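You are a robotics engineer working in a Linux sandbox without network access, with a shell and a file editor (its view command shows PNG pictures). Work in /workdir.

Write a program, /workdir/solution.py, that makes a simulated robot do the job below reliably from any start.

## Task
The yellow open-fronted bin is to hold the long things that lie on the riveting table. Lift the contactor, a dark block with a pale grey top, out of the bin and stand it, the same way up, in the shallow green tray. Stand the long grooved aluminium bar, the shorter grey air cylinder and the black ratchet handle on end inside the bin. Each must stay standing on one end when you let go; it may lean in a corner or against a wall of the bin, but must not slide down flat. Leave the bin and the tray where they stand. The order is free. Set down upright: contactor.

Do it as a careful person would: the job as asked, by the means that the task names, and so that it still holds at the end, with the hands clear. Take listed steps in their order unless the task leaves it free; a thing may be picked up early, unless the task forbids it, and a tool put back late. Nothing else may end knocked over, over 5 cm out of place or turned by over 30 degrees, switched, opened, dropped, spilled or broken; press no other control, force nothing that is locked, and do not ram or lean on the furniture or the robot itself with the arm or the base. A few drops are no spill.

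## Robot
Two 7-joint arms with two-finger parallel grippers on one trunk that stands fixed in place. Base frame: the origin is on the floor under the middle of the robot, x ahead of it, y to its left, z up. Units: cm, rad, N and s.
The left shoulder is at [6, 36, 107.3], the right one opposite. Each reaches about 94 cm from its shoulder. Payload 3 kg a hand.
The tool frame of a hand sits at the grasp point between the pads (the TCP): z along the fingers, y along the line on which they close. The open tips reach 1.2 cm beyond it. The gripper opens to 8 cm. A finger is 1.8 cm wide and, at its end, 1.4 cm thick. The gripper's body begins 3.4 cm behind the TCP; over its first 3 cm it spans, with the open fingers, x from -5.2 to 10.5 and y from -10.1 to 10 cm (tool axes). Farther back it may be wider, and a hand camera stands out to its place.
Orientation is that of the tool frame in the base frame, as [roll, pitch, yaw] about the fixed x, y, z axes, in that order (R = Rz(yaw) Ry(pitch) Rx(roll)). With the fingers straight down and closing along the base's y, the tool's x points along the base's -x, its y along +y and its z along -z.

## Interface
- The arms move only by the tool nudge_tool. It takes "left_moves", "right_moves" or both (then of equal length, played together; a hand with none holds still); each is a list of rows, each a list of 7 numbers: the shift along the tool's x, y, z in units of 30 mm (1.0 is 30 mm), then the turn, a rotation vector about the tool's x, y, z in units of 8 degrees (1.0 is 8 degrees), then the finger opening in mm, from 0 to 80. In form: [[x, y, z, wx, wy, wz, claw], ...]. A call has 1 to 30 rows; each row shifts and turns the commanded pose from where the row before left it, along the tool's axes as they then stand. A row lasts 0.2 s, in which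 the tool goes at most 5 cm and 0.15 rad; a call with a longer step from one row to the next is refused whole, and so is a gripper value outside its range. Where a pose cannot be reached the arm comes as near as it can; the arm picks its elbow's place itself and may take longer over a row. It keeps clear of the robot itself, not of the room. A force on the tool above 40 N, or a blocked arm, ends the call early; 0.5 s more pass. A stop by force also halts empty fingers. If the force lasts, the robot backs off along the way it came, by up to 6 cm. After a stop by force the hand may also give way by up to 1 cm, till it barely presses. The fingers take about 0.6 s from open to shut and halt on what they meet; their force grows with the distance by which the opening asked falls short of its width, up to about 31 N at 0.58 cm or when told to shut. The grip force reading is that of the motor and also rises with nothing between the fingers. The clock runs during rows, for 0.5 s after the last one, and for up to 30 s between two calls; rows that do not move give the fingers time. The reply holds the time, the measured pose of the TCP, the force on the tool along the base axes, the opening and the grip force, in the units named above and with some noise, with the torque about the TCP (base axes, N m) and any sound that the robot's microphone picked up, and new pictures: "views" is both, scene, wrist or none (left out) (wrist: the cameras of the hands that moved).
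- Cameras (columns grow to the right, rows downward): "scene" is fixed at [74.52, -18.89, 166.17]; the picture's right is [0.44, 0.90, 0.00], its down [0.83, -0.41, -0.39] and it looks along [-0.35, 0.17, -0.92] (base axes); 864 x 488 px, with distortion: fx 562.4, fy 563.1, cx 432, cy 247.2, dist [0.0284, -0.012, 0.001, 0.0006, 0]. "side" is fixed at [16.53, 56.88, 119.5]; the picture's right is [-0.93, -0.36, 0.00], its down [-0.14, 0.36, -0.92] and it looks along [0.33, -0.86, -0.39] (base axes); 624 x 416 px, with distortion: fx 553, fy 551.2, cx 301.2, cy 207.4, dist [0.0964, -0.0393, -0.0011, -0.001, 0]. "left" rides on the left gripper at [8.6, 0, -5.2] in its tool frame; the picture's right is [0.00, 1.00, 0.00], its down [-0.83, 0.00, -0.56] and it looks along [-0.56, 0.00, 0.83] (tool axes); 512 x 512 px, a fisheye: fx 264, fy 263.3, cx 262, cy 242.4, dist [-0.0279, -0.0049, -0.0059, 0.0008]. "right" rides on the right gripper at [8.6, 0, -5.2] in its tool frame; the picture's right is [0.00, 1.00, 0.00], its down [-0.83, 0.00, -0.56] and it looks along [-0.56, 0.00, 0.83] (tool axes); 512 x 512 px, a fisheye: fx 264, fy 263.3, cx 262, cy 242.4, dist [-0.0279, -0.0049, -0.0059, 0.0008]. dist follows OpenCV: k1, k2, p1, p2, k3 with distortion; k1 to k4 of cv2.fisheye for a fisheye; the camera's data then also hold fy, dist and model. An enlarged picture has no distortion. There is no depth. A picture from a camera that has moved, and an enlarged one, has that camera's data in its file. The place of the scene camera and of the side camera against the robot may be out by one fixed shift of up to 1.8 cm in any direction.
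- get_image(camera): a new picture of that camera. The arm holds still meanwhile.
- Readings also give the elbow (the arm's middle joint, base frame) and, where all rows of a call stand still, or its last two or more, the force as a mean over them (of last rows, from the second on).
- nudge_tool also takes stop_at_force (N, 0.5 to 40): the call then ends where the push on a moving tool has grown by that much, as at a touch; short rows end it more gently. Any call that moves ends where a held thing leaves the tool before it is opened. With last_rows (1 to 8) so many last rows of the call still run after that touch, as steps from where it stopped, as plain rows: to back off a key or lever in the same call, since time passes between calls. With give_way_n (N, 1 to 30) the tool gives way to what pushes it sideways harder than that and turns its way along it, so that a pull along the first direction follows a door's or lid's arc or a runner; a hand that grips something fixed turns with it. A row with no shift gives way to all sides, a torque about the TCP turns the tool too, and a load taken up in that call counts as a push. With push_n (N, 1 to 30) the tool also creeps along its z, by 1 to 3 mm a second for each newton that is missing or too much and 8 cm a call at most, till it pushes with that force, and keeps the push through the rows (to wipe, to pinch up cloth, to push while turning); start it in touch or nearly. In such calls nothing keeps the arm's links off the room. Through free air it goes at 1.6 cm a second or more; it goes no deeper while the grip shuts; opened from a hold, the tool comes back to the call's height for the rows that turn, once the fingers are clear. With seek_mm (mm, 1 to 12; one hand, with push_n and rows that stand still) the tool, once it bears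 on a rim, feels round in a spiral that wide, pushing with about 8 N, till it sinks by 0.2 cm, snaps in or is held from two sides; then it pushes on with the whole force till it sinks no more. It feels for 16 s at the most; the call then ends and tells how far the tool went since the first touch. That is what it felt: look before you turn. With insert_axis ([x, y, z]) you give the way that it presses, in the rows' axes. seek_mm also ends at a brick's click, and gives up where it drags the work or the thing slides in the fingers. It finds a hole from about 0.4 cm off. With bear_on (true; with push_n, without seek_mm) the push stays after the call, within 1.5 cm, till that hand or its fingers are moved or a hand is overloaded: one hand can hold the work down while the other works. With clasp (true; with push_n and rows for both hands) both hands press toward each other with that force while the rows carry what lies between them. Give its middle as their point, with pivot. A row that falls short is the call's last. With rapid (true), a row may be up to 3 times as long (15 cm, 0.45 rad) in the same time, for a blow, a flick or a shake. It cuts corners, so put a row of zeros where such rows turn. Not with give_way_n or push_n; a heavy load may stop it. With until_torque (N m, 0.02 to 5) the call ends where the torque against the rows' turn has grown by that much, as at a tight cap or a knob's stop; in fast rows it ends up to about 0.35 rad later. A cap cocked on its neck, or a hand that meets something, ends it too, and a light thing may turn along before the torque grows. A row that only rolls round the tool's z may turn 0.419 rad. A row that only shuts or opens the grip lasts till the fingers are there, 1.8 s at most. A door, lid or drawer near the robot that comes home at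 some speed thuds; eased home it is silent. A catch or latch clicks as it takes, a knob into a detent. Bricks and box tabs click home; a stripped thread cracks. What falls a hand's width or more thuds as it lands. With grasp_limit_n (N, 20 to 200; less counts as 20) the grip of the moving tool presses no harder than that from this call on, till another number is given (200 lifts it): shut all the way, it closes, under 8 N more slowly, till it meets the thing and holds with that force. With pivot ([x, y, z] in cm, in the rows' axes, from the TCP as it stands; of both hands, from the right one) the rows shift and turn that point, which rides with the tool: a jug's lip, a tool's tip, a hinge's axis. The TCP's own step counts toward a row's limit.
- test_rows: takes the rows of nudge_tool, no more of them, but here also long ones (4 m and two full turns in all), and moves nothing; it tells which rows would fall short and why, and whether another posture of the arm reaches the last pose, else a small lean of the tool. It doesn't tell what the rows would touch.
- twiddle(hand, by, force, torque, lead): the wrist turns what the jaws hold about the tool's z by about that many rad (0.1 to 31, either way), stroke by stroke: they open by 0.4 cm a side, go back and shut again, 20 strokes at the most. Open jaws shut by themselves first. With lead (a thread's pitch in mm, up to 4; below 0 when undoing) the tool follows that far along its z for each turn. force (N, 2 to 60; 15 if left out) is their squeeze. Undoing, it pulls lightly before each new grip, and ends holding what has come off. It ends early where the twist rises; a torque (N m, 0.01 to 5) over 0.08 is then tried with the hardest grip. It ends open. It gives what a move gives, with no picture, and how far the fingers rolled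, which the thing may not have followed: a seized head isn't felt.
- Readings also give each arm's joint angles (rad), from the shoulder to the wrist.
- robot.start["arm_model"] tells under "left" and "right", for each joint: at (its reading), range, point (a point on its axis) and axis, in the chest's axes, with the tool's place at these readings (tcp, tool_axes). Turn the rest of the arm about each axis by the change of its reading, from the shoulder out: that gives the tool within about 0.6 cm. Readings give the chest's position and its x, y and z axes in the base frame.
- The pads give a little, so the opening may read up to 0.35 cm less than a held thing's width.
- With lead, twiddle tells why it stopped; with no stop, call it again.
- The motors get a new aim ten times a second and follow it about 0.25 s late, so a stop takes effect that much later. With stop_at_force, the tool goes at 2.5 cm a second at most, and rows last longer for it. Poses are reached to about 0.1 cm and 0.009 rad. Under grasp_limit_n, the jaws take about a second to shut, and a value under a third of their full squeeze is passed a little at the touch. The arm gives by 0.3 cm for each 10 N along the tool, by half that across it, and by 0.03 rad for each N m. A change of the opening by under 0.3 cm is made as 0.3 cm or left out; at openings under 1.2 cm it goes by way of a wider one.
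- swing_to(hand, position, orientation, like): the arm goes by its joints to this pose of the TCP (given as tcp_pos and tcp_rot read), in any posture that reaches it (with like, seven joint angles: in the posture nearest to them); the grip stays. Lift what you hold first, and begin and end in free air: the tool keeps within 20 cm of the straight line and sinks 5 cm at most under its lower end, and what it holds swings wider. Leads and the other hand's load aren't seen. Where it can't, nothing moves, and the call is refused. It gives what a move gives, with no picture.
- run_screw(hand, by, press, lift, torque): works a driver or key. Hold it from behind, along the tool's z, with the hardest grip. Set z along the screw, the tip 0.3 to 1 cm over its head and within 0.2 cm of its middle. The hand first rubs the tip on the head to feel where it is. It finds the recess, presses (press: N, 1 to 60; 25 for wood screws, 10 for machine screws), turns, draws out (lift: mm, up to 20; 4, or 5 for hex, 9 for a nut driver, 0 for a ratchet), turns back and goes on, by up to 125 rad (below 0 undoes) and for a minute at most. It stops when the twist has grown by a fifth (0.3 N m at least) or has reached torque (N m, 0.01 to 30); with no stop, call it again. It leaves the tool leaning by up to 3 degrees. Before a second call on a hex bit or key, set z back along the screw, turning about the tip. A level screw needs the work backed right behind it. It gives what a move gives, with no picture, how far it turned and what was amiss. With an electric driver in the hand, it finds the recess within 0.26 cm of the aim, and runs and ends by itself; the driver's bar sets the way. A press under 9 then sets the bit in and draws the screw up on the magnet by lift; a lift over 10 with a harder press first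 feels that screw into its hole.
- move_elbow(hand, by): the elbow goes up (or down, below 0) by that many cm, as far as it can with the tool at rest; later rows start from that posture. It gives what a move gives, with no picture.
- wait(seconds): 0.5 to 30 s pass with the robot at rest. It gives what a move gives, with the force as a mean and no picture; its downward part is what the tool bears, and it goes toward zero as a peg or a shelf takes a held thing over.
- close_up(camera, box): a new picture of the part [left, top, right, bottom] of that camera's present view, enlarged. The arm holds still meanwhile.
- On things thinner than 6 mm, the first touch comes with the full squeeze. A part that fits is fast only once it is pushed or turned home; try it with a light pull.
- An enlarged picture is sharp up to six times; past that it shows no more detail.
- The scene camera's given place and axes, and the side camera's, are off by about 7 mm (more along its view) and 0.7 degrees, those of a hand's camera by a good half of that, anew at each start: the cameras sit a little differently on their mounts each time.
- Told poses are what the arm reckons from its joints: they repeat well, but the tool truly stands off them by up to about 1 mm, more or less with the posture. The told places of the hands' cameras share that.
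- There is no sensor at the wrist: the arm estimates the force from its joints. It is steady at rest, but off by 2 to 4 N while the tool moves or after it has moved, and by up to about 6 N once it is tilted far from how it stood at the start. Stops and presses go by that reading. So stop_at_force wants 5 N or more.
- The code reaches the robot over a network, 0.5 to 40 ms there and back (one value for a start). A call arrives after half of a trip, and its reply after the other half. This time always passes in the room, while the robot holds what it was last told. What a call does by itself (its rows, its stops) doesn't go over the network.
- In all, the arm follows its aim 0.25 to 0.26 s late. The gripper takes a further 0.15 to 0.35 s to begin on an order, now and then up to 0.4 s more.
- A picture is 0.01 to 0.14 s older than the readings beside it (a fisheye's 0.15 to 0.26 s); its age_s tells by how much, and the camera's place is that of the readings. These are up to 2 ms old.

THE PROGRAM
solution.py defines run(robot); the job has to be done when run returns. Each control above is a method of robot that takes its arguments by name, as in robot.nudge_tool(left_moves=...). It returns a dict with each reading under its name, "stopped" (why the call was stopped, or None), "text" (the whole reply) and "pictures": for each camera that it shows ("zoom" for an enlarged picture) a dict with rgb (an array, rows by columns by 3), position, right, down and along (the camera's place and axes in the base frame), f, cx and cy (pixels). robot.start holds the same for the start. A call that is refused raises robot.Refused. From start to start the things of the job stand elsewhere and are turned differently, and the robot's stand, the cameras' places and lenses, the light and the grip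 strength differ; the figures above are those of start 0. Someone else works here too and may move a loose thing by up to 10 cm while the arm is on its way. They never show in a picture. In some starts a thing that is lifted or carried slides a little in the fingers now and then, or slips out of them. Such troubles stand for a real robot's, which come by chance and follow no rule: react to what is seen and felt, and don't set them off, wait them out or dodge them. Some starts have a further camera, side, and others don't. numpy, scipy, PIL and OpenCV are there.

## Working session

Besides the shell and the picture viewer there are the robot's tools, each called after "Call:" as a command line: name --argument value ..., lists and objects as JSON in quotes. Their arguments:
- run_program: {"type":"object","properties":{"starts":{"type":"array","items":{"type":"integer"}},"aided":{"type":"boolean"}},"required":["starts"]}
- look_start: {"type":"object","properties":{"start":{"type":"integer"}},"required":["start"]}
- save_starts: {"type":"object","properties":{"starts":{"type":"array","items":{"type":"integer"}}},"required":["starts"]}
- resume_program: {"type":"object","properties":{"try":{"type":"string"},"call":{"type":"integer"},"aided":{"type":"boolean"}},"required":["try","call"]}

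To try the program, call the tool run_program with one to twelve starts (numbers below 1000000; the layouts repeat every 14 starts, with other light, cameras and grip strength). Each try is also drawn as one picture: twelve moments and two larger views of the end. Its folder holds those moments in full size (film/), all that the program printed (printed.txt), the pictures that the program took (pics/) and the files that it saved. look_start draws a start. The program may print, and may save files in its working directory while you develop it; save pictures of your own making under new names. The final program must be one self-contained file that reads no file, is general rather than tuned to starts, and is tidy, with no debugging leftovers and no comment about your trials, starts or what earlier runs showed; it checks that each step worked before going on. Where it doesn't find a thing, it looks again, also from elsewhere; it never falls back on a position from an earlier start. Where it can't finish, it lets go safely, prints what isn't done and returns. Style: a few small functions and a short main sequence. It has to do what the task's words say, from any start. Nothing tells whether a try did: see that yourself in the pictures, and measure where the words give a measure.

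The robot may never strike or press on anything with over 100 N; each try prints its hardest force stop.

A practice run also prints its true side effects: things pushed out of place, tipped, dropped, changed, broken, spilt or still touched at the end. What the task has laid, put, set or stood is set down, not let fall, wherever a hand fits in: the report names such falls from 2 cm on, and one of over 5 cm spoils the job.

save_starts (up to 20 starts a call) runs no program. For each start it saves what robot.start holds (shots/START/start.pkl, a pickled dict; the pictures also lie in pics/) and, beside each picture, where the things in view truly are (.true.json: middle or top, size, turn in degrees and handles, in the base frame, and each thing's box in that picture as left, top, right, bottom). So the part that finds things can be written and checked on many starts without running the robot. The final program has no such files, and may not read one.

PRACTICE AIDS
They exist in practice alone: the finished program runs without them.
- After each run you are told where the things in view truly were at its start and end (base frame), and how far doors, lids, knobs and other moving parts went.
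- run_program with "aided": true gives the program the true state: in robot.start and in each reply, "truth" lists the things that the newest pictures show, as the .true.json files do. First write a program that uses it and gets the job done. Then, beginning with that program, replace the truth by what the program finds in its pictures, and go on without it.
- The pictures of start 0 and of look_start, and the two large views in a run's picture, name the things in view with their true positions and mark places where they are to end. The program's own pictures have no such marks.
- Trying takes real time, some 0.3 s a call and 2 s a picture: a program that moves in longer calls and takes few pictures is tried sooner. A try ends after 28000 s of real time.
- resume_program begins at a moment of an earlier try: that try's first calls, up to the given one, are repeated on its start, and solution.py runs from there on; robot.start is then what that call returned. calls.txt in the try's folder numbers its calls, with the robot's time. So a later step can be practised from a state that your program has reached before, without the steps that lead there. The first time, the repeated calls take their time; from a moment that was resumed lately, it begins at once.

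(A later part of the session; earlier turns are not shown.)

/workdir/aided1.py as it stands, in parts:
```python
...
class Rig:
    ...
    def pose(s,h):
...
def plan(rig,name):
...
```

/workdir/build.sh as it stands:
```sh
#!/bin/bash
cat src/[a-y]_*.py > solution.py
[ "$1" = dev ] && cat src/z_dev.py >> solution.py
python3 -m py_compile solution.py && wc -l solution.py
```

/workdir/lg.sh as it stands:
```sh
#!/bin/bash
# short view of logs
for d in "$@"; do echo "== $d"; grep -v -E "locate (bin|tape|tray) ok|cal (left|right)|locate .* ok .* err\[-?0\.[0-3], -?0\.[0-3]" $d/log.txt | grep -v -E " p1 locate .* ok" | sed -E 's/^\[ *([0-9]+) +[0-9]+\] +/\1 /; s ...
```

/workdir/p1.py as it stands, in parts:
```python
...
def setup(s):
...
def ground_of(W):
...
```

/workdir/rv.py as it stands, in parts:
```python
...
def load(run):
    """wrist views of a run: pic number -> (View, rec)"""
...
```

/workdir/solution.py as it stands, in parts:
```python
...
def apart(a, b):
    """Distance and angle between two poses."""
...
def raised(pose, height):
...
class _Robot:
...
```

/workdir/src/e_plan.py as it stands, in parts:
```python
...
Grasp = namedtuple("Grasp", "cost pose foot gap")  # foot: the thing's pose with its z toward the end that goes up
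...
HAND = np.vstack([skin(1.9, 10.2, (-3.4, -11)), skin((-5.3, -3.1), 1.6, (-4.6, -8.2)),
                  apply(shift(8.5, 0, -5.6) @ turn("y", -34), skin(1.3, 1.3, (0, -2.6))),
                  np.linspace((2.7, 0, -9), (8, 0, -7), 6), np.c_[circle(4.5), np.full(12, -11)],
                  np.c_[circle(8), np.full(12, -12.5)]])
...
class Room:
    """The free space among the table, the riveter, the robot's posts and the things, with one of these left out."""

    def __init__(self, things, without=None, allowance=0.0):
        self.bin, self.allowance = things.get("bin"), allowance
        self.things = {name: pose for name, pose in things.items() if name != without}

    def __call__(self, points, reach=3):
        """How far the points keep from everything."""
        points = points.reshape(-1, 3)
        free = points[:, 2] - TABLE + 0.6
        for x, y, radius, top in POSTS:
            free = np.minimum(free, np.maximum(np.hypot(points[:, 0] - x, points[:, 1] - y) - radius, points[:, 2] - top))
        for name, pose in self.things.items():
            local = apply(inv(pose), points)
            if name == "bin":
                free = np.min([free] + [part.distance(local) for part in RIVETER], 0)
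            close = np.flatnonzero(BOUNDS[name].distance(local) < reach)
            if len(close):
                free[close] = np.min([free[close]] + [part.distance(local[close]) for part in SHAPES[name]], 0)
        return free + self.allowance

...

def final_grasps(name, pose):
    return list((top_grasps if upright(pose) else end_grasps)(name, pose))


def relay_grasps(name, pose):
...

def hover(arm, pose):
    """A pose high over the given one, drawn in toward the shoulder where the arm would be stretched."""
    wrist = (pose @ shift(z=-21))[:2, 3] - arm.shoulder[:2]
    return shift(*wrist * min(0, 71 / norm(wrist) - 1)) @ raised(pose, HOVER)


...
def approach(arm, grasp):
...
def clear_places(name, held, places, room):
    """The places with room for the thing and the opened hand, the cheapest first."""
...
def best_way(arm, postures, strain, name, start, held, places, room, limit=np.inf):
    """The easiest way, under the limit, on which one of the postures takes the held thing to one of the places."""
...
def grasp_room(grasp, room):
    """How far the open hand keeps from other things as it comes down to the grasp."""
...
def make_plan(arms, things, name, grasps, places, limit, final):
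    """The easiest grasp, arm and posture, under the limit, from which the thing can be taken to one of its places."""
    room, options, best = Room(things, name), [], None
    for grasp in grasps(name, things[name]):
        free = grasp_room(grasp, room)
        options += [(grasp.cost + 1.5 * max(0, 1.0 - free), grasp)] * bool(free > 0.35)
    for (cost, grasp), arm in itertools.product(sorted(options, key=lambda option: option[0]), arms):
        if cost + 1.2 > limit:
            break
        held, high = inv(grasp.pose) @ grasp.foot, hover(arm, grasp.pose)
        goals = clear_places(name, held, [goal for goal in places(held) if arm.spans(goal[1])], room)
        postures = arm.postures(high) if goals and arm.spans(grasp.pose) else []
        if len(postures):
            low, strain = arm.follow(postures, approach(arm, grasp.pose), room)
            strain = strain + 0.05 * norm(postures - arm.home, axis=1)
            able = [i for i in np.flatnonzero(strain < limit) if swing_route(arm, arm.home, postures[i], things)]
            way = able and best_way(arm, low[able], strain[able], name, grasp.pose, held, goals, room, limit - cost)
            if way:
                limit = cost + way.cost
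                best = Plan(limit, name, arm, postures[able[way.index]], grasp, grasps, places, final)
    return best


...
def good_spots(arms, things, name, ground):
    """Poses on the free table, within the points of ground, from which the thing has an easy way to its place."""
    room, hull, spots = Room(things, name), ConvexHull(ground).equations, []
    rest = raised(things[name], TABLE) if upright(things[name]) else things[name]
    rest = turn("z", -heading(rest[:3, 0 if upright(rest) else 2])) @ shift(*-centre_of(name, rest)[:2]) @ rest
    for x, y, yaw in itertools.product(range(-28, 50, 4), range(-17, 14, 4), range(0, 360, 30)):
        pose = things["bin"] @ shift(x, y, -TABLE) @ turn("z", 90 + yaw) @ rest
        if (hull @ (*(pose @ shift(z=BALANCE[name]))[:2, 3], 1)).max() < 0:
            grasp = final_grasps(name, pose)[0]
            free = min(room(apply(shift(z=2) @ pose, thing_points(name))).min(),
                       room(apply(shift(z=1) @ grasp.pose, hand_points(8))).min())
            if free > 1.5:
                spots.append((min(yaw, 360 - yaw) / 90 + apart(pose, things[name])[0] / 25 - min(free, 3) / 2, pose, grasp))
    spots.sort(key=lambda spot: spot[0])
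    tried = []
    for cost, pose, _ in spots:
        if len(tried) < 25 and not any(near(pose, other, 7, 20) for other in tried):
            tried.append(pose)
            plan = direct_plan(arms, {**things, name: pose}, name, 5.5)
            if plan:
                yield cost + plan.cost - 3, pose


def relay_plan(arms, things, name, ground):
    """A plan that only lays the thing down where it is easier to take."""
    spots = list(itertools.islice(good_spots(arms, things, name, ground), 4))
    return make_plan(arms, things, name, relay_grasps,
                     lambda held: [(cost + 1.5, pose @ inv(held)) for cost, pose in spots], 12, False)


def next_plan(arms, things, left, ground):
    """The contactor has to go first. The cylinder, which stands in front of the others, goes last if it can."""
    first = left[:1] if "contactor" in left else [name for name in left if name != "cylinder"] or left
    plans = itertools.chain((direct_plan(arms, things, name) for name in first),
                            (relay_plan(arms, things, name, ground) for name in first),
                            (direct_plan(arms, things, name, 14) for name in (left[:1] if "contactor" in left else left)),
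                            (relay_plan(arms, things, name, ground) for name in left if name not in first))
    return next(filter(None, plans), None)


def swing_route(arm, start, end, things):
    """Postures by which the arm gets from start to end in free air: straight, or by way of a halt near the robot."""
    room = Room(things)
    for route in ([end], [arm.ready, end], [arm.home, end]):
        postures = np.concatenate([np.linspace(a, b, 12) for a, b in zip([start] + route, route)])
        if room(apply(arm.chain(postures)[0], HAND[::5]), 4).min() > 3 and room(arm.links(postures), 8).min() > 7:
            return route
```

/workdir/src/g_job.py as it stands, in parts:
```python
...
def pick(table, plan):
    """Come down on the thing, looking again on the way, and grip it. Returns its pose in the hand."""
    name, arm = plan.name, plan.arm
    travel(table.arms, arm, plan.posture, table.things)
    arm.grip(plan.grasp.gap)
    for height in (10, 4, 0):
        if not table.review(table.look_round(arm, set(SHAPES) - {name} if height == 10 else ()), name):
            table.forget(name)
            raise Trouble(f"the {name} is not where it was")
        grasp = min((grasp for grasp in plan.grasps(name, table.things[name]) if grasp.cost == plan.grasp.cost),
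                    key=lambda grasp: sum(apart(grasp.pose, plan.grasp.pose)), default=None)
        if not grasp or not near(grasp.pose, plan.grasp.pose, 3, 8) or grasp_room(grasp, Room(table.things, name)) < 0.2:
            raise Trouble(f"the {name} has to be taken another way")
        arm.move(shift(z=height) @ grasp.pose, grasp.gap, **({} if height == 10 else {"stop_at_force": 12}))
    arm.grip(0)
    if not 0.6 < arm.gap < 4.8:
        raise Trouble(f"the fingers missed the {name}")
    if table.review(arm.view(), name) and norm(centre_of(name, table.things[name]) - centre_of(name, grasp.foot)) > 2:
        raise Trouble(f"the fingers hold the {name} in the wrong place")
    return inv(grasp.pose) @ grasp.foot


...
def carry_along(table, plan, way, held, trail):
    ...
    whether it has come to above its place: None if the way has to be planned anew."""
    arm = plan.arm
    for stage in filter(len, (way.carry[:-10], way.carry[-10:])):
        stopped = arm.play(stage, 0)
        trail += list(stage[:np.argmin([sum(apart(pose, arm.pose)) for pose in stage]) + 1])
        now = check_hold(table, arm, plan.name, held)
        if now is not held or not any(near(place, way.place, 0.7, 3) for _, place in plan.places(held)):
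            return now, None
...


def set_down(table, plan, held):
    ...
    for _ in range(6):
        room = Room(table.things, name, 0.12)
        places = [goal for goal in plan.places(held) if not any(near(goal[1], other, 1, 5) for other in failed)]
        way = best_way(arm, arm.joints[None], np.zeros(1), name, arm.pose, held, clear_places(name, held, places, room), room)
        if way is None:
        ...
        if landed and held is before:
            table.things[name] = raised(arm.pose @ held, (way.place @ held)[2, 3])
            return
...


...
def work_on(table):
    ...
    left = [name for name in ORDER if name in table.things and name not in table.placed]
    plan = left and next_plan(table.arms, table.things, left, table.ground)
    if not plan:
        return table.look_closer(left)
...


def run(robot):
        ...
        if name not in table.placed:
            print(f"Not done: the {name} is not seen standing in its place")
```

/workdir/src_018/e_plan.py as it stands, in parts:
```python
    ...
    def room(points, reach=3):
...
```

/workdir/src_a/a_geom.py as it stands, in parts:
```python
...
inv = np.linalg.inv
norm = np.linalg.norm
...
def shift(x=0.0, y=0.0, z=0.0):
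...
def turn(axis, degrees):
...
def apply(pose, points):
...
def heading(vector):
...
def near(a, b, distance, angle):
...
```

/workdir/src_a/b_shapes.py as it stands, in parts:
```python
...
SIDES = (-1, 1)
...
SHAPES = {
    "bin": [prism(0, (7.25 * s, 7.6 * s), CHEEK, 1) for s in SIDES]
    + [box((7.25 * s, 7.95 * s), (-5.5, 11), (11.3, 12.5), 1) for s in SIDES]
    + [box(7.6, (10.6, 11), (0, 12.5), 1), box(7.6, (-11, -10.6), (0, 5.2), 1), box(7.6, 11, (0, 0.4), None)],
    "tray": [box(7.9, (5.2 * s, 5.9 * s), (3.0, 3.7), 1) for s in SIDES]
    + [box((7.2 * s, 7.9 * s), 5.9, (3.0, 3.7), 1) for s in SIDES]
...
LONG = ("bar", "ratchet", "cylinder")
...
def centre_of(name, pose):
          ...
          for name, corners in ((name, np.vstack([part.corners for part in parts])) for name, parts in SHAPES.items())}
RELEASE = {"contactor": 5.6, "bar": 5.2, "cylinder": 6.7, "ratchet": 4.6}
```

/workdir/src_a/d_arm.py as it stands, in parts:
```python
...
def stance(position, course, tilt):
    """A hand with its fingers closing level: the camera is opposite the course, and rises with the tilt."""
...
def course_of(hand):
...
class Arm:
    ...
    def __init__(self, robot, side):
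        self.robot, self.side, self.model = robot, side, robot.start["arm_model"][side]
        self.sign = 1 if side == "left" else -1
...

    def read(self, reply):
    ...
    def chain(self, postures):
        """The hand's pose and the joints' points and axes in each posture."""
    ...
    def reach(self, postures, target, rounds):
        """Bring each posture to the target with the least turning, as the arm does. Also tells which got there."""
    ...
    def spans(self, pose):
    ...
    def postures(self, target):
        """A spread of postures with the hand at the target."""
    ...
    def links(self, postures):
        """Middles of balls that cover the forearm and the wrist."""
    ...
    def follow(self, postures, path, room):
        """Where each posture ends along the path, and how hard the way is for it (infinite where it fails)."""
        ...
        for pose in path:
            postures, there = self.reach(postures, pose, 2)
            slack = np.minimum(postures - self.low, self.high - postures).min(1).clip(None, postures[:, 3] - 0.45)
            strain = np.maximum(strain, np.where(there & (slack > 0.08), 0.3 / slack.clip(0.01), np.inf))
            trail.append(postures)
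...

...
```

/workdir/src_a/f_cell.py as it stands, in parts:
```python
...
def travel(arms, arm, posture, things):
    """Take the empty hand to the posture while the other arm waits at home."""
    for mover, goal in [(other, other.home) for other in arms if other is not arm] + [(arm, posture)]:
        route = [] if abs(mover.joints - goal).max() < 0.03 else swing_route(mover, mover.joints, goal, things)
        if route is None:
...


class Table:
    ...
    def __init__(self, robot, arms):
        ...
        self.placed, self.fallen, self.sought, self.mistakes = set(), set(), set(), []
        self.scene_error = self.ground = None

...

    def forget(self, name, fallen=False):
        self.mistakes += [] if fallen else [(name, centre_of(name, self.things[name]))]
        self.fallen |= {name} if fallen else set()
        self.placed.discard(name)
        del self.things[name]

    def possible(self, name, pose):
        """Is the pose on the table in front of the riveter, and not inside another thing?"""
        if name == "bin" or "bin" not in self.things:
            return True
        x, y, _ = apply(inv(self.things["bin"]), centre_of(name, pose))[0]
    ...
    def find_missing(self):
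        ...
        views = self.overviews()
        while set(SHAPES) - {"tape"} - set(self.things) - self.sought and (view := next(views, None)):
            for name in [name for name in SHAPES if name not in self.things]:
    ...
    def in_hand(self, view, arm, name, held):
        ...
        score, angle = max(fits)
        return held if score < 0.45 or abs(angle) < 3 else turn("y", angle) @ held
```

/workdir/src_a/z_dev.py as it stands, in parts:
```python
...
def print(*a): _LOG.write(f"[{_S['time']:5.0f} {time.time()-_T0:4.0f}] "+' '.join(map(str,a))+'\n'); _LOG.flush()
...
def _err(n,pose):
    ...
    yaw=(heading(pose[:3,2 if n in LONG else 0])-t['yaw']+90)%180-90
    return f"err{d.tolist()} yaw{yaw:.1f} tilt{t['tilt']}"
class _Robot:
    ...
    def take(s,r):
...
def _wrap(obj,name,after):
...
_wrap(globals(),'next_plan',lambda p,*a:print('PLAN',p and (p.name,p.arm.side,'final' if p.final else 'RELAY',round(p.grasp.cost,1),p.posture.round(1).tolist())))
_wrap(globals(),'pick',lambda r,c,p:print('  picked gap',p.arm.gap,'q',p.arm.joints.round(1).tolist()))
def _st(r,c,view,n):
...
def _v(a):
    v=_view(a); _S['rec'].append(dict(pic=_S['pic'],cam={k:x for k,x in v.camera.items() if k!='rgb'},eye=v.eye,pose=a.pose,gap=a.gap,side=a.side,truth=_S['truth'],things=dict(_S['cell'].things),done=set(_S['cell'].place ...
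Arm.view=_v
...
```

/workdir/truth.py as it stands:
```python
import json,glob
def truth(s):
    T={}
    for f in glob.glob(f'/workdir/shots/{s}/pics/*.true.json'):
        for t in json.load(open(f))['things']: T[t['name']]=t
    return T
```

```bash
cd /workdir; cat > p14.py <<'E'
from p1 import *
run,pic=sys.argv[1],int(sys.argv[2]); s=int(run.split('start')[1])
arms,_=setup(s); rec=[r for r in pickle.load(open(f'runs/{run}/rec.pkl','rb')) if r['pic']==pic][0]
arm=[a for a in arms if a.side==rec['side']][0]; W=rec['things']; room=Room(W)
h=hover(arm,rec['pose']); ps=arm.postures(h); print(arm.side,h[:3,3],course_of(h),len(ps))
for q in ps[:14]:
    o=[]
    for end in (arm.home,arm.ready):
        P=np.linspace(q,end,12); a=room(apply(arm.chain(P)[0],HAND[::5]),4).reshape(12,-1).min(1); b=room(arm.links(P),8).reshape(12,-1).min(1)
        o.append(f'{a.min():.1f}@{a.argmin()} {b.min():.1f}@{b.argmin()}')
    print(q.round(1),o)
E
python3 p14.py 019_start7 68; tail -5 runs/019_start7/calls.txt
```

```text
right [ 59.41138877   9.1136631  102.        ] -44.66732899252308 14
[-1.4 -1.1  1.9  1.5 -0.2  1.1  1.7] ['4.3@9 3.9@2', '19.7@11 3.1@3']
[ 1.2  0.7 -0.4  1.5 -1.   1.4  2.1] ['-1.6@7 5.2@8', '18.9@8 16.6@1']
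[ 1.5  0.8 -0.7  1.5 -0.8  1.3  2. ] ['-2.2@7 4.0@8', '18.2@7 12.9@0']
[-1.4 -1.   2.1  1.5 -0.4  1.2  1.8] ['3.9@9 5.7@2', '19.7@11 4.8@3']
[-1.3 -1.7  1.4  1.5  0.6  1.2  1.3] ['5.2@10 0.3@2', '19.7@11 -0.9@2']
[-1.3 -1.5  1.6  1.5  0.4  1.1  1.4] ['4.8@10 0.6@1', '19.7@11 -0.2@3']
[-1.4 -1.1  1.9  1.5 -0.3  1.1  1.7] ['4.2@9 4.3@2', '19.7@11 3.5@3']
[ 1.3  0.7 -0.5  1.5 -0.9  1.4  2.1] ['-1.8@7 4.8@8', '18.7@8 15.6@0']
[-1.3 -1.2  1.8  1.5 -0.1  1.1  1.6] ['4.4@10 2.9@2', '19.7@11 2.1@3']
[-1.3 -1.7  1.4  1.5  0.6  1.2  1.3] ['5.2@10 0.3@2', '19.7@11 -0.9@2']
[ 1.4  0.8 -0.7  1.5 -0.8  1.3  2. ] ['-2.1@7 4.2@8', '18.4@7 13.4@0']
[ 1.8  1.2 -1.3  1.5 -0.1  1.1  1.7] ['-3.2@6 -0.3@7', '0.3@4 4.4@0']
[ 1.7  1.1 -1.2  1.5 -0.3  1.1  1.7] ['-3.0@7 0.8@7', '2.6@4 5.9@0']
[ 1.5  0.8 -0.8  1.5 -0.7  1.3  2. ] ['-2.3@7 3.9@8', '18.1@7 12.2@0']
222 602.5 s get_image
223 604.2 s nudge_tool
224 606.4 s nudge_tool
225 606.4 s get_image
226 608.1 s nudge_tool
```

```bash
cd /workdir; python3 - <<'E'
def sub(p,*pairs):
    s=open(p).read()
    for a,b in pairs:
        assert s.count(a)==1,(p,a,s.count(a))
        s=s.replace(a,b)
    open(p,'w').write(s)
sub('src/b_shapes.py',
 ('RELEASE = {"contactor": 5.6, "bar": 5.2, "cylinder": 6.7, "ratchet": 4.6}','RELEASE = {"contactor": 5.6, "bar": 5.2, "cylinder": 6.7, "ratchet": 4.6, "tape": 8.0}\nLEAN = {"bar": 3.5, "cylinder": 7.0, "ratchet": 3.5}  # a long thing let go at this slant still comes to stand'))
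sub('src/d_arm.py',
 ('self.robot, self.side, self.model = robot, side, robot.start["arm_model"][side]','self.robot, self.side, self.model, self.tried = robot, side, robot.start["arm_model"][side], []'),
 ('self.reach(postures, pose, 2)','self.reach(postures, pose, 6 if room.lenient else 2)'),
 ('np.where(there & (slack > 0.08),','np.where(there & (slack > 0.09 - 0.06 * room.lenient),'))
sub('src/e_plan.py',
 ('''with one of these left out."""

    def __init__(self, things, without=None, allowance=0.0):
        self.bin, self.allowance = things.get("bin"), allowance''','''with one of these left out.
    A plan is made with some margin to spare, and carried out in a lenient room."""

    def __init__(self, things, without=None, lenient=False):
        self.bin, self.lenient = things.get("bin"), lenient'''),
 ('return free + self.allowance','return free + 0.12 * self.lenient'),
 ('''def final_grasps(''','''def round_grasps(name, pose):
    """Grasps of the roll of tape from above, across its outside."""
    foot = shift(*pose[:3, 3])
    return [Grasp(abs(tilt) / 25, foot @ stance((0, 0, 1.8), course, tilt), foot, RELEASE[name])
            for course in range(0, 360, 15) for tilt in (0, 20, -20)]


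def final_grasps('''),
 ('''def hover(''','''def leaning(name, held, places):
    """The places, and dearer ones at which the thing is set down a little aslant."""
    foot, slants = shift(*held[:3, 3]), [s * LEAN[name] * share for s in SIDES for share in (0.5, 1) if name in LEAN]
    return places + [(cost + 1 + 2 * abs(slant) / LEAN[name], place @ foot @ turn("y", slant) @ inv(foot))
                     for cost, place in places for slant in slants]


def hover('''),
 ('''        if cost + 1.2 > limit:
            break
''','''        cost += 1.5 * sum(near(grasp.pose, pose, 1, 5) for pose in arm.tried)
        if cost + 1.2 > limit:
            continue
'''),
 ('''def next_plan(''','''def restoring_plan(arms, things, spot):
    """A plan that takes the tape back to the spot, if a falling thing has knocked it away from there."""
    if spot is not None and "tape" in things and norm(things["tape"][:3, 3] - spot) > 3.5:
        return make_plan(arms, things, "tape", round_grasps, lambda held: [(0, shift(*spot) @ inv(held))], 14, False)


def next_plan('''))
s=open('src/e_plan.py').read(); a=s.index('def swing_route')
s=s[:a]+'''def swing_route(arm, start, end, things, detours=0):
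    """Postures by which the arm gets from start to end in free air: straight, by way of a halt near the robot, or by
    one of so many detours."""
    room, strays = Room(things), np.random.default_rng(0).normal((start + arm.ready) / 2, 0.5, (detours, 7))
    strays = strays.clip(arm.low + 0.3, arm.high - 0.3)
    for route in [[end], [arm.ready, end], [arm.home, end]] + [[halt, arm.ready, end] for halt in strays]:
        postures = np.concatenate([np.linspace(a, b, 12) for a, b in zip([start] + route, route)])
        spare = np.minimum(room(apply(arm.chain(postures)[0], HAND[::5]), 4).reshape(len(postures), -1).min(1) - 3,
                           room(arm.links(postures), 8).reshape(len(postures), -1).min(1) - 7)
        if spare.min() > min(0, spare[0] - 0.3):
            return route
'''
open('src/e_plan.py','w').write(s)
sub('src/f_cell.py',
 ('swing_route(mover, mover.joints, goal, things)','swing_route(mover, mover.joints, goal, things, 300)'),
 ('self.scene_error = self.ground = None','self.scene_error = self.ground = self.tape_spot = None'),
 ('''        del self.things[name]
''','''        del self.things[name]
        if fallen:
            self.seen_from = dict.fromkeys(self.seen_from, np.inf)
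            tape = self.things.pop("tape", None)
            self.tape_spot = tape[:3, 3] if self.tape_spot is None and tape is not None else self.tape_spot
'''),
 ('''    def forget(self, name, fallen=False):
''','''    def forget(self, name, fallen=False):
        """Have the thing sought again. One that has fallen may have pushed others, above all the light tape."""
'''),
 ('set(SHAPES) - {"tape"} - set(self.things) - self.sought','set(SHAPES) - set(self.things) - self.sought'),
 ('abs(angle) < 3 else','abs(angle) < LEAN[name] - 0.5 else'))
sub('src/g_job.py',
 ('0.6 < arm.gap < 4.8','0.6 < arm.gap < RELEASE[name] - 1'),
 ('''    travel(table.arms, arm, plan.posture, table.things)
''','''    arm.tried.append(plan.grasp.pose)
    travel(table.arms, arm, plan.posture, table.things)
'''),
 ('''    arm = plan.arm
    for stage''','''    arm, before = plan.arm, dict(table.things)
    for stage'''),
 ('''not any(near(place, way.place, 0.7, 3) for _, place in plan.places(held)):''','''not all(near(before[name], table.things[name], 0.7, 3) for name in ("bin", "tray")):'''),
 ('''Room(table.things, name, 0.12)
        places = [goal for goal in plan.places(held) if not any(near(goal[1], other, 1, 5) for other in failed)]
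''','''Room(table.things, name, lenient=True)
        places = leaning(name, held, [goal for goal in plan.places(held) if not any(near(goal[1], other, 1, 9) for other in failed)])
'''),
 ('''    plan = left and next_plan(table.arms, table.things, left, table.ground)
''','''    plan = next_plan(table.arms, table.things, left, table.ground) or restoring_plan(table.arms, table.things, table.tape_spot)
'''))
sub('src/z_dev.py',
 ("return f\"err{d.tolist()} yaw{yaw:.1f} tilt{t['tilt']}\"","return f\"err{d.tolist()} yaw{yaw:.1f} tilt{t['tilt']}\"+(f\" est{np.degrees(np.arcsin(pose[2,2])):.0f}\" if n in LONG and t['tilt']>5 else '')"),
 ("pose=a.pose,","pose=a.pose,q=a.joints,"),
 ("_wrap(globals(),'pick'","_wrap(globals(),'restoring_plan',lambda p,*a:p and print('PLAN RESTORE',p.arm.side,p.cost))\n_wrap(globals(),'pick'"))
E
grep -n "def next_plan" -A10 src/e_plan.py; sed -n '/def confirm/,/def in_hand/p' src/f_cell.py
```

```text
316:def next_plan(arms, things, left, ground):
317-    """The contactor has to go first. The cylinder, which stands in front of the others, goes last if it can."""
318-    first = left[:1] if "contactor" in left else [name for name in left if name != "cylinder"] or left
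319-    plans = itertools.chain((direct_plan(arms, things, name) for name in first),
320-                            (relay_plan(arms, things, name, ground) for name in first),
321-                            (direct_plan(arms, things, name, 14) for name in (left[:1] if "contactor" in left else left)),
322-                            (relay_plan(arms, things, name, ground) for name in left if name not in first))
323-    return next(filter(None, plans), None)
324-
325-
326-def swing_route(arm, start, end, things, detours=0):
    def confirm(self, names, views):
        """Go through the views till each of the things has been seen standing where it was set down."""
        while names and (view := next(views, None)):
            names = [name for name in names if not self.stands(view, name)]
        for name in names:
            self.forget(name, fallen=True)
        if names:
            raise Trouble(f"the {names[0]} did not stay as it was set down")

    def in_hand(self, view, arm, name, held):
```

```bash
cd /workdir; cat > ed.py <<'E'
def sub(p,*pairs):
    s=open(p).read()
    for a,b in pairs:
        assert s.count(a)==1,(p,a,s.count(a))
        s=s.replace(a,b)
    open(p,'w').write(s)
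E
python3 - <<'E'
from ed import sub
sub('src/e_plan.py',
 ('''    """A plan that takes the tape back to the spot, if a falling thing has knocked it away from there."""
    if spot is not None and "tape" in things and norm(things["tape"][:3, 3] - spot) > 3.5:
        return make_plan(''','''    """A plan that takes the tape back to the spot."""
    return make_plan('''))
sub('src/f_cell.py',
 ('''    def possible(''','''    def tape_astray(self):
        return self.tape_spot is not None and "tape" in self.things and norm(self.things["tape"][:3, 3] - self.tape_spot) > 3.5

    def possible('''))
sub('src/g_job.py',
 ('''    plan = next_plan(table.arms, table.things, left, table.ground) or restoring_plan(table.arms, table.things, table.tape_spot)
''','''    plan = next_plan(table.arms, table.things, left, table.ground)
    plan = plan or table.tape_astray() and restoring_plan(table.arms, table.things, table.tape_spot)
'''),
 ('''        places = leaning(name, held, [goal for goal in plan.places(held) if not any(near(goal[1], other, 1, 9) for other in failed)])
        way = best_way(arm, arm.joints[None], np.zeros(1), name, arm.pose, held, clear_places(name, held, places, room), room)
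''','''        places = [goal for goal in plan.places(held) if not any(near(goal[1], other, 1, 9) for other in failed)]
        goals = clear_places(name, held, leaning(name, held, places), room)
        way = best_way(arm, arm.joints[None], np.zeros(1), name, arm.pose, held, goals, room)
'''),
 ('table.things[name] = raised(arm.pose @ held, (way.place @ held)[2, 3])','table.things[name] = min(places, key=lambda goal: sum(apart(goal[1], way.place)))[1] @ held'),
 ('''standing in its place")
''','''standing in its place")
    if table.tape_astray():
        print("Not done: the tape was knocked aside and could not be put back")
'''))
E
./build.sh dev; echo "_wrap(Table,'__init__',lambda r,c,*a:setattr(c,'tape_spot',np.array([87.0,16.3,75.0])))" >> solution.py; grep -n -E " 25[0-9]\.[0-9] s" runs/019_start10/calls.txt
```

```text
1189 solution.py
93:93 251.4 s nudge_tool
94:94 252.1 s nudge_tool
95:95 253.9 s nudge_tool
96:96 255.2 s nudge_tool
97:97 258.1 s swing_to
98:98 258.1 s get_image
```

```bash
cd /workdir; cat > resume.sh <<'E'
#!/bin/bash
# resume.sh start 'extra line' : a dev build that can begin in the middle of a try
./build.sh dev
python3 - "$1" "$2" <<'P' >> solution.py
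import pickle,sys,json,numpy as np
m=pickle.load(open(f'shots/{sys.argv[1]}/start.pkl','rb'))['arm_model']
print('_M=',json.dumps(m,default=lambda a:np.asarray(a).tolist()))
print('''_i=_Robot.__init__
def _j(s,r):
    _i(s,r); s.start=dict(r.start); s.start.setdefault('arm_model',_M); s.start['pictures']={h:r.get_image(camera=h)['pictures'][h] for h in ('left','right')}
_Robot.__init__=_j''')
print(sys.argv[2])
P
E
chmod +x resume.sh; ./resume.sh 10 "_wrap(Table,'__init__',lambda r,c,*a:setattr(c,'tape_spot',np.array([87.0,16.3,75.0])))"; python3 -m py_compile solution.py
```

```text
1189 solution.py
```

Call:
resume_program --try "019_start10" --call 98 --aided true

```text
start 10: the program crashed; ended at 258 s after 0 calls; force stops 0; side effects: tape was pushed out of place; picture: runs/020_start10/film.png
truly, at the start (base frame, cm): contactor middle [73.5, 5.7, 79.0], turned -135.0 degrees; done tray top [61.1, -21.4, 75.3], turned -158.0 degrees; air cylinder middle [48.1, -17.4, 76.3], turned 33.0 degrees; profile offcut middle [77.7, 27.4, 76.5], turned 139.0 degrees; ratchet handle middle [52.8, -4.5, 76.1], turned 47.0 degrees; finished parts tray middle [61.1, -21.4, 76.8], turned -158.0 degrees; stacking bin middle [75.0, 4.2, 81.2], turned -135.0 degrees; spin riveter air valve middle [71.2, -39.1, 81.1], turned to 0.0 degrees (shut 0.0, open 90.0); insulating tape middle [87.0, 16.3, 75.9], turned -135.0 degrees
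truly, at the end (base frame, cm): contactor middle [61.2, -21.0, 78.9], turned 173.0 degrees; done tray top [61.1, -21.4, 75.3], turned -158.0 degrees; air cylinder middle [48.1, -17.4, 76.3], turned 33.0 degrees; bin top [74.9, 4.2, 75.4], turned -135.0 degrees; profile offcut middle [87.4, 19.5, 76.5], turned 3.0 degrees; ratchet handle middle [52.8, -4.5, 76.1], turned 47.0 degrees
truly, parts that move: spin riveter air valve turns from 0 (shut) to 90 (open) degrees: 0 at the start, 0 to 0 on the way, 0 at the end; spin riveter loading slide slides from 0 (shut) to 140 (open) mm: 0 at the start, 0 to 0 on the way, 0 at the end; spin riveter peening head slides from 0 (shut) to 60 (open) mm: 0 at the start, 0 to 0 on the way, 0 at the end
e 74, in <module>
          ~~~~~~~~~~~~~~^^^^^^^^^^^^^^^
  File "<frozen runpy>", line 294, in run_path
  File "<frozen runpy>", line 98, in _run_module_code
  File "<frozen runpy>", line 88, in _run_code
  File "solution.py", line 1190, in <module>
    _M= {"left": {"at": [0.22567, 0.15254, 0.10647, 2.10783, -0.02042, 0.88331, 0.34627], "range": [[-2.86234, 2.86234], [-1.72788, 1.72788], [-2.86234, 2.86234], [0.10472, 3.03687], [-2.86234, 2.86234], [-0.57596, 3.12414], [-3.64774, 2.07694]], "point": [[6.0, 36.0, 0.0], [6.0, 36.0, 0.0], [10.68, 34.93, 31.23], [18.39, 32.26, 29.99], [51.29, 20.65, 11.95], [51.29, 20.65, 11.95], [59.56, 17.68, 1.24]], "axis": [[0.0, 0.0, -1.0], [0.2237, 0.9747, 0.0], [-0.1481, 0.034, -0.9884], [0.3248, 0.9456, -0.0162], [-0.7269, 0.2605, 0.6355], [0.3371, 0.9415, -0.0003], [0.0011, 0.0, 1.0]], "slides": [false, false, false, false, false, false, false], "tcp": [59.55, 17.68, -8.76], "tool_axes": [[-1.0, -0.0024, 0.0011], [-0.0024, 1.0, 0.0], [-0.0011, 0.0, -1.0]]}, "right": {"at": [0.1953, -0.00768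, 0.07976, 2.13977, 0.00035, 1.0095, 0.27471], "range": [[-2.86234, 2.86234], [-1.72788, 1.72788], [-2.86234, 2.86234], [0.10472, 3.03687], [-2.86234, 2.86234], [-0.57596, 3.12414], [-3.64774, 2.07694]], "point": [[6.0, -36.0, 0.0], [6.0, -36.0, 0.0], [5.76, -36.05, 31.6], [13.7, -33.81, 31.66], [49.22, -23.79, 18.2], [49.22, -23.79, 18.2], [57.68, -21.4, 7.5]], "axis": [[0.0, 0.0, 1.0], [-0.1941, 0.981, 0.0], [-0.0075, -0.0015, 1.0], [-0.2717, 0.9624, -0.0006], [0.8148, 0.2297, -0.5323], [-0.2715, 0.9624, -0.0002], [-0.0001, -0.0003, -1.0]], "slides": [false, false, false, false, false, false, false], "tcp": [57.68, -21.4, -2.5], "tool_axes": [[-1.0, -0.0002, 0.0001], [-0.0002, 1.0, -0.0003], [-0.0001, -0.0003, -1.0]]}}
                                                                                                                                                                                                                                                                                                                                                                                                                                                                                                                                                                                                                      ^^^^^
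NameError: name 'false' is not defined. Did you mean: 'False'?
```

```bash
cd /workdir; sed -i "s/print('_M=',json.dumps(m,default=lambda a:np.asarray(a).tolist()))/print('_M=',json.loads(json.dumps(m,default=lambda a:np.asarray(a).tolist())))/" resume.sh; ./resume.sh 10 "_wrap(Table,'__init__',lambda r,c,*a:setattr(c,'tape_spot',np.array([87.0,16.3,75.0])))"; python3 -m py_compile solution.py
```

```text
1189 solution.py
```

Call:
resume_program --try "019_start10" --call 98 --aided true

```text
start 10: the program ran to its end; ended at 744 s after 160 calls; force stops 0; side effects: tape was pushed out of place; picture: runs/021_start10/film.png
truly, at the start (base frame, cm): contactor middle [73.5, 5.7, 79.0], turned -135.0 degrees; done tray top [61.1, -21.4, 75.3], turned -158.0 degrees; air cylinder middle [48.1, -17.4, 76.3], turned 33.0 degrees; profile offcut middle [77.7, 27.4, 76.5], turned 139.0 degrees; ratchet handle middle [52.8, -4.5, 76.1], turned 47.0 degrees; finished parts tray middle [61.1, -21.4, 76.8], turned -158.0 degrees; stacking bin middle [75.0, 4.2, 81.2], turned -135.0 degrees; spin riveter air valve middle [71.2, -39.1, 81.1], turned to 0.0 degrees (shut 0.0, open 90.0); insulating tape middle [87.0, 16.3, 75.9], turned -135.0 degrees
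truly, at the end (base frame, cm): contactor middle [61.2, -21.4, 78.9], turned 113.0 degrees; done tray top [61.1, -21.4, 75.3], turned -158.0 degrees; air cylinder middle [71.0, 8.6, 81.4], turned -136.0 degrees; bin top [74.9, 4.2, 75.4], turned -135.0 degrees; profile offcut middle [87.4, 19.5, 76.5], turned 3.0 degrees; ratchet handle middle [76.3, 5.3, 83.2], turned 98.0 degrees
truly, parts that move: spin riveter air valve turns from 0 (shut) to 90 (open) degrees: 0 at the start, 0 to 0 on the way, 0 at the end; spin riveter peening head slides from 0 (shut) to 60 (open) mm: 0 at the start, 0 to 0 on the way, 0 at the end; spin riveter loading slide slides from 0 (shut) to 140 (open) mm: 0 at the start, 0 to 0 on the way, 0 at the end
```

```bash
cd /workdir; ./lg.sh runs/021_start10 | cut -c1-130 | grep -v -E "held|picked|touch"; grep -E "tape| p1 " runs/021_start10/log.txt | cut -c1-100
```

```text
== runs/021_start10
258 PLAN ('contactor', 'right', 'final', 0.0, [-0.5, 0.0, 0.7, 2.2, -0.1, 0.8, -2.7])
301 way 14 top 5.8 at [25.  8.]
321 p9 stands contactor True 1.4 err[-0.1, -0.0, -0.0] 
321 PLAN ('ratchet', 'left', 'RELAY', 0.0, [0.6, 0.3, 0.2, 1.9, -0.0, 1.0, -1.5])
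349 p10 locate cylinder NO 0.55/0.37 d38 err[0.0, 0.6, 0.1] 
349 p10 locate ratchet ok 1.32/0.00 d33 err[0.2, 0.6, 0.0] 
356 p11 locate ratchet ok 1.21/0.62 d18 err[0.1, 0.5, 0.0] 
361 p12 locate ratchet ok 1.08/0.57 d13 err[0.1, 0.6, 0.0] 
366 p13 locate ratchet ok 0.80/0.34 d10 err[0.1, 0.4, 0.0] 
366 way 16 top 10.4 at [20.  -1.2]
374 p15 locate tray NO 0.45/0.00 d30 err[-0.1, -0.3] 
392 p17 stands ratchet True 1.28 err[-0.3, 0.4, 0.0] 
392 way 39 top 7.8 at [-1.8  0.2]
392 PLAN ('ratchet', 'right', 'final', 0, [0.2, 0.2, 0.7, 2.1, -1.0, 1.2, -0.9])
422 way 48 top 7.4 at [-1.8  0.2]
451 p25 stands ratchet True 1.01 err[0.1, -0.2, 0.0] yaw66.1 tilt90 est90
451 PLAN ('cylinder', 'left', 'RELAY', 0.0, [0.8, 0.4, 0.1, 1.6, -0.1, 1.1, -1.6])
495 p26 locate cylinder ok 0.86/0.46 d33 err[0.1, 0.4, 0.1] 
500 p27 locate cylinder ok 1.06/0.57 d18 err[0.0, 0.4, 0.1] 
506 p28 locate cylinder ok 1.02/0.72 d13 err[0.0, 0.4, 0.1] 
513 p29 locate cylinder ok 0.76/0.30 d10 err[0.1, 0.4, 0.0] 
513 way 32 top 5.8 at [14. -9.]
518 Starting the step again: the cylinder slipped out
526 PLAN ('cylinder', 'left', 'RELAY', 1.0, [1.0, 0.4, -0.0, 1.6, 0.0, 1.1, -1.3])
561 p31 locate cylinder ok 0.98/0.58 d32 err[0.1, 0.5, 0.1] 
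575 p33 locate cylinder ok 1.23/0.78 d12 err[0.0, 0.4, 0.1] 
583 p34 locate cylinder ok 1.13/0.72 d9 err[-0.0, 0.4, 0.0] 
583 way 29 top 3.5 at [14. -9.]
615 p38 stands cylinder True 1.17 err[-0.1, 0.1, 0.1] 
615 PLAN ('cylinder', 'left', 'final', 0, [1.3, 0.3, -0.5, 1.9, -0.7, 1.1, -1.2])
627 p39 locate cylinder ok 0.78/0.39 d36 err[-0.1, 0.4, 0.1] 
649 p42 locate cylinder ok 0.69/0.49 d11 err[-0.0, 0.4, 0.0] 
649 way 25 top 8.7 at [ 0.  -5.8]
658 p43 locate tray NO 0.20/0.00 d42 err[0.1, 0.5] 
676 p46 stands cylinder True 0.56 err[-0.0, 0.2, 0.0] yaw-74.9 tilt90 est90
676 PLAN None
710 p47 locate bar ok 1.22/0.95 d38 err[-0.4, 0.1, 0.0] yaw0.3 tilt90 est0
710 PLAN None
744 p48 stands ratchet True 0.69 err[0.1, -0.2, 0.0] yaw57.1 tilt90 est90
744 p48 stands cylinder True 0.82 err[-0.0, 0.2, 0.0] yaw-74.9 tilt90 est90
744 p48 stands contactor True 0.96 err[-0.1, -0.0, -0.0] 
744 Not done: the bar is not seen standing in its place
744 Not done: the tape was knocked aside and could not be put back
744 END
[  258    7]   p1 locate bin ok 1.02/0.63 d99 
[  258    9]   p1 locate tray ok 1.10/0.60 d107 
[  258   11]   p1 locate tape ok 1.23/0.00 d99 
[  258   13]   p1 locate contactor ok 1.11/0.00 d103 err[-1.7, -2.3, 0.0] yaw-0.6 tilt0
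[  258   15]   p1 locate bar ok 1.66/0.71 d97 err[-2.0, -2.4, 0.0] yaw0.5 tilt90 est0
[  258   21]   p1 locate cylinder ok 0.82/0.00 d108 err[-1.8, -2.3, 0.1] yaw1.0 tilt0
[  258   22]   p1 locate ratchet ok 1.52/0.62 d103 err[-1.7, -2.3, 0.0] yaw-0.1 tilt0
[  526  872]   p30 locate tape ok 1.26/0.00 d99 
[  744 1693] Not done: the tape was knocked aside and could not be put back
```

```bash
cd /workdir; cat > p15.py <<'E'
from p1 import *
run,pic,n=sys.argv[1],int(sys.argv[2]),sys.argv[3]; s=int(run.split('start')[1])
arms,W0=setup(s if s<20 else s%14); rec=[r for r in pickle.load(open(f'runs/{run}/rec.pkl','rb')) if r['pic']>=pic][0]; W=rec['things']; B=inv(W['bin'])
print({k:((B@np.r_[centre_of(k,v),1])[:2].round(0).tolist(),round(heading((B@v)[:3,2 if k in LONG else 0]))) for k,v in W.items()})
room=Room(W,n)
for f in ([round_grasps] if n=='tape' else [final_grasps,relay_grasps]):
    o=[]
    for g in f(n,W[n]):
        r=grasp_room(g,room)
        if r>.35:
            st=[]
            for arm in arms:
                ps=arm.postures(hover(arm,g.pose)) if arm.spans(g.pose) else []
                st.append(round(float(arm.follow(ps,approach(arm,g.pose),room)[1].min()),1) if len(ps) else '-')
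            o.append((round(g.cost,1),round(float(r),1),st))
    print(f.__name__,len(o),[x for x in o if x[2]!=['-','-']][:20])
if n!='tape':
    spots=list(itertools.islice(good_spots(arms,W,n,ground_of(W0)),4))
    print([(round(c,1),(B@np.r_[centre_of(n,p),1])[:2].round(0).tolist(),round(heading((B@p)[:3,2]))) for c,p in spots])
E
python3 p15.py 021_start10 10 bar; python3 p15.py 021_start10 47 tape
```

```text
{'bin': ([0.0, 0.0], 0), 'tray': ([25.0, 8.0], 157), 'tape': ([-11.0, 11.0], -158), 'contactor': ([25.0, 8.0], -113), 'bar': ([-19.0, -2.0], 139), 'cylinder': ([31.0, -4.0], 169), 'ratchet': ([19.0, -10.0], -178)}
final_grasps 12 []
relay_grasps 41 [(1.0, 1.2, [1.3, '-']), (3.0, 1.3, [0.9, '-']), (2.6, 1.0, [1.2, '-']), (1.6, 1.0, [1.2, '-']), (3.6, 1.0, [0.8, '-']), (1.0, 1.3, [1.3, '-']), (3.0, 1.3, [0.9, '-']), (2.6, 1.0, [1.2, '-']), (1.6, 1.0, [1.2, '-']), (3.6, 1.0, [0.8, '-'])]
[(np.float64(0.2), [-20.0, -5.0], 90), (np.float64(0.1), [-20.0, -13.0], 90), (np.float64(0.1), [-16.0, -13.0], 120), (np.float64(-0.2), [-20.0, -13.0], -150)]
{'bin': ([0.0, 0.0], 0), 'tray': ([28.0, 9.0], 158), 'contactor': ([28.0, 9.0], -112), 'bar': ([-19.0, -2.0], 139), 'ratchet': ([-1.0, 1.0], -69), 'tape': ([-11.0, 11.0], -147), 'cylinder': ([0.0, -6.0], -75)}
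round_grasps 0 []
```

```bash
cd /workdir; python3 - <<'E'
from ed import sub
s=open('src/e_plan.py').read(); a=s.index('def relay_plan'); b=s.index('def restoring_plan')
s=s[:a]+'''def relay_plan(arms, things, name, ground):
    """A plan that only lays the thing down where it is easier to take."""
    def places(spots, held):
        return [(cost + 1.5, pose @ inv(held)) for cost, pose in spots]

    if any(arm.spans(grasp.pose) and grasp_room(grasp, Room(things, name)) > 0.35
           for grasp in relay_grasps(name, things[name]) for arm in arms):
        spots, plan = good_spots(arms, things, name, ground), None
        while not plan and (some := list(itertools.islice(spots, 4))):
            plan = make_plan(arms, things, name, relay_grasps, partial(places, some), 14, False)
        return plan


'''+s[b:]
open('src/e_plan.py','w').write(s)
sub('src/e_plan.py',('len(tried) < 25','len(tried) < 40'),('for tilt in (0, 20, -20)]','for tilt in (0, 20, -20, 35, -35)]'))
E
cat >> p15.py <<'E'
    t=time.time(); p=relay_plan(arms,W,n,ground_of(W0)); print(p and (p.cost,p.arm.side,[(B@pl@inv(p.grasp.pose)@p.grasp.foot)[:2,3].round() for c,pl in p.places(inv(p.grasp.pose)@p.grasp.foot)]),time.time()-t)
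E
python3 p15.py 021_start10 10 bar | tail -2
```

```text
[(np.float64(0.2), [-20.0, -5.0], 90), (np.float64(0.1), [-20.0, -13.0], 90), (np.float64(0.1), [-16.0, -13.0], 120), (np.float64(-0.2), [-20.0, -13.0], -150)]
(np.float64(4.449758452297663), 'left', [array([-20., -14.]), array([-20., -22.]), array([-12., -21.]), array([-12.,  -9.])]) 14.40533709526062
```

```bash
cd /workdir; ./resume.sh 0 "_wrap(Table,'__init__',lambda r,c,*a:setattr(c,'tape_spot',np.array([77.0,16.0,75.0])))"; tail -2 runs/019_start0/calls.txt
```

```text
1195 solution.py
131 287.8 s swing_to
132 287.8 s get_image
```

Call:
resume_program --try "019_start0" --call 132 --aided true

```text
start 0: the program ran to its end; ended at 471 s after 75 calls; force stops 0; side effects: tape was pushed out of place; picture: runs/022_start0/film.png
truly, at the start (base frame, cm): contactor middle [68.4, 0.5, 79.0], turned -135.0 degrees; done tray top [57.3, -26.3, 75.3], turned -63.0 degrees; air cylinder middle [37.8, -17.1, 76.3], turned 151.0 degrees; bin top [69.8, -0.9, 75.4], turned -135.0 degrees; profile offcut middle [56.0, 10.1, 76.5], turned -135.0 degrees; ratchet handle middle [41.1, -10.7, 76.1], turned -49.0 degrees; spin riveter air valve middle [64.1, -46.2, 81.1], turned to 0.0 degrees (shut 0.0, open 90.0); finished parts tray middle [57.3, -26.3, 76.8], turned -63.0 degrees; stacking bin middle [69.8, -0.9, 81.2], turned -135.0 degrees; insulating tape middle [81.8, 11.1, 75.9], turned -135.0 degrees; spin riveter peening head middle [89.8, -53.0, 98.9], slid to 0.0 (shut 0.0, open 6.0)
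truly, at the end (base frame, cm): contactor middle [57.4, -26.3, 78.9], turned 146.0 degrees; done tray top [57.3, -26.3, 75.3], turned -63.0 degrees; air cylinder middle [65.6, 3.2, 81.4], turned -135.0 degrees; bin top [69.8, -0.9, 75.4], turned -135.0 degrees; profile offcut middle [71.5, -6.9, 84.3], turned -141.0 degrees; ratchet handle middle [68.7, -2.1, 83.2], turned -141.0 degrees; spin riveter air valve middle [64.1, -46.2, 81.1], turned to 0.0 degrees (shut 0.0, open 90.0)
truly, parts that move: spin riveter air valve turns from 0 (shut) to 90 (open) degrees: 0 at the start, 0 to 0 on the way, 0 at the end; spin riveter peening head slides from 0 (shut) to 60 (open) mm: 0 at the start, 0 to 0 on the way, 0 at the end; spin riveter loading slide slides from 0 (shut) to 140 (open) mm: 0 at the start, 0 to 0 on the way, 0 at the end
```

```bash
cd /workdir; cut -c1-130 runs/022_start0/log.txt | grep -v -E "locate (bin|tray)" | tail -50
```

```text
[  288  867]   p1 locate contactor ok 1.17/0.40 d89 err[0.6, 1.0, 0.0] yaw0.9 tilt0
[  288  869]   p1 locate bar NO 0.49/0.00 d103 err[-46.8, -13.7, -7.8] yaw51.7 tilt90 est0
[  288  874]   p1 locate cylinder NO 0.40/0.37 d92 err[3.2, -3.7, -5.0] yaw74.3 tilt90 est0
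[  288  876]   p1 locate ratchet NO 0.52/0.00 d91 err[8.3, -3.3, -7.1] yaw2.9 tilt90 est0
[  306  914]   p2 locate bar NO 0.59/0.00 d64 err[7.9, 44.4, -7.8] yaw-7.8 tilt90 est0
[  306  919]   p2 locate cylinder NO 0.29/0.27 d52 err[6.9, -0.6, -5.0] yaw-50.1 tilt90 est0
[  306  921]   p2 locate ratchet NO 0.68/0.66 d70 err[21.1, 34.2, -7.1] yaw-18.7 tilt90 est0
[  320  942]   p3 locate bar NO 0.00/0.00 d0 
[  320  947]   p3 locate cylinder NO 0.22/0.19 d62 err[2.7, 12.2, -5.0] yaw-9.8 tilt90 est0
[  320  949]   p3 locate ratchet NO 0.63/0.62 d61 err[6.7, -16.6, -7.1] yaw-3.0 tilt90 est0
[  332  972]   p4 locate bar NO 0.37/0.00 d35 err[-2.4, -4.3, -7.8] yaw-83.9 tilt90 est0
[  332  976]   p4 locate cylinder NO 0.29/0.27 d42 err[4.6, -26.0, -5.0] yaw4.3 tilt90 est0
[  332  978]   p4 locate ratchet NO 0.34/0.00 d38 err[5.5, -11.6, -7.1] yaw-82.2 tilt90 est0
[  346 1010]   p5 locate bar NO 0.00/0.00 d0 
[  346 1015]   p5 locate cylinder NO 0.34/0.33 d64 err[23.2, 19.0, -5.0] yaw-9.2 tilt90 est0
[  346 1017]   p5 locate ratchet NO 0.50/0.00 d45 err[2.7, -20.8, -7.1] yaw6.0 tilt90 est0
[  361 1051]   p6 locate bar NO 0.37/0.00 d42 err[1.5, -6.0, -7.8] yaw70.4 tilt90 est0
[  361 1057]   p6 locate cylinder NO 0.35/0.25 d41 err[7.8, -13.8, -5.0] yaw68.0 tilt90 est0
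[  361 1058]   p6 locate ratchet NO 0.48/0.00 d33 err[3.5, 7.0, -7.1] yaw-84.8 tilt90 est0
[  377 1094]   p7 locate bar NO 0.00/0.00 d62 err[15.3, 10.8, -7.8] yaw-4.0 tilt90 est0
[  377 1098]   p7 locate cylinder NO 0.05/0.00 d51 err[-1.3, 4.8, -5.0] yaw-5.9 tilt90 est0
[  377 1100]   p7 locate ratchet NO 0.00/0.00 d0 
[  377 1100] PLAN ('contactor', 'right', 'final', 0.0, [-0.5, -0.0, 0.7, 2.3, 0.0, 0.8, -2.9])
[  394 1141]   p8 locate contactor ok 1.09/0.00 d30 err[0.1, -0.1, 0.0] yaw0.2 tilt0
[  397 1149]   p9 locate contactor ok 1.43/0.00 d20 err[0.3, -0.1, 0.0] yaw0.3 tilt0
[  400 1159]   p10 locate contactor ok 1.38/0.36 d15 err[0.1, -0.0, 0.0] yaw-0.2 tilt0
[  405 1170]   p11 locate contactor ok 0.86/0.29 d12 err[-0.1, -0.0, 0.0] yaw0.3 tilt0
[  405 1170]   picked gap 3.39 q [-0.3, 0.4, 0.4, 2.3, -0.6, 0.4, -2.5]
[  405 1171]   way 9 top 5.8 at [27.6  9.6]
[  410 1187]   p12 held contactor  gap3.39 z5.7 err[0.2, -0.0, 0.1] yaw0.3 tilt0
[  417 1213]   touch True 0.1
[  418 1217]   p13 held contactor  gap3.39 z0.4 err[0.1, -0.0, 0.1] yaw0.3 tilt0
[  424 1232]   p14 stands contactor True 1.07 err[0.1, -0.1, -0.0] yaw0.2 tilt0
[  424 1232] PLAN None
[  424 1233] PLAN RESTORE left 2.321632403740896
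[  439 1274]   p15 locate tape ok 1.16/0.00 d32 err[0.4, 0.2] yaw34.5 tilt0
[  443 1283]   p16 locate tape ok 1.28/0.00 d19 err[0.4, 0.1] yaw40.5 tilt0
[  447 1294]   p17 locate tape ok 1.41/0.00 d14 err[0.3, 0.1] yaw51.9 tilt0
[  451 1306]   p18 locate tape ok 1.31/0.00 d11 err[0.3, 0.0] yaw50.9 tilt0
[  451 1306]   picked gap 6.3 q [0.3, 1.4, 0.1, 0.5, -0.1, 1.2, -2.6]
[  455 1319]   p19 held tape  gap6.3 z2.0 err[0.3, 0.0] yaw-45.1 tilt0
[  459 1334]   touch True -0.01
[  460 1337]   p20 held tape  gap6.3 z-0.0 err[0.3, 0.1] yaw-45.1 tilt0
[  465 1350]   p21 stands tape True 1.29 err[0.3, 0.1] yaw-45.0 tilt0
[  465 1350] PLAN None
[  471 1363]   p22 stands contactor True 1.16 err[0.1, -0.1, -0.0] yaw0.2 tilt0
[  471 1363] Not done: the bar is not seen standing in its place
[  471 1363] Not done: the ratchet is not seen standing in its place
[  471 1363] Not done: the cylinder is not seen standing in its place
[  471 1363] END
```

```bash
cd /workdir; ./build.sh dev; rm -rf src_a; cp -r src src_023
```

```text
1195 solution.py
```

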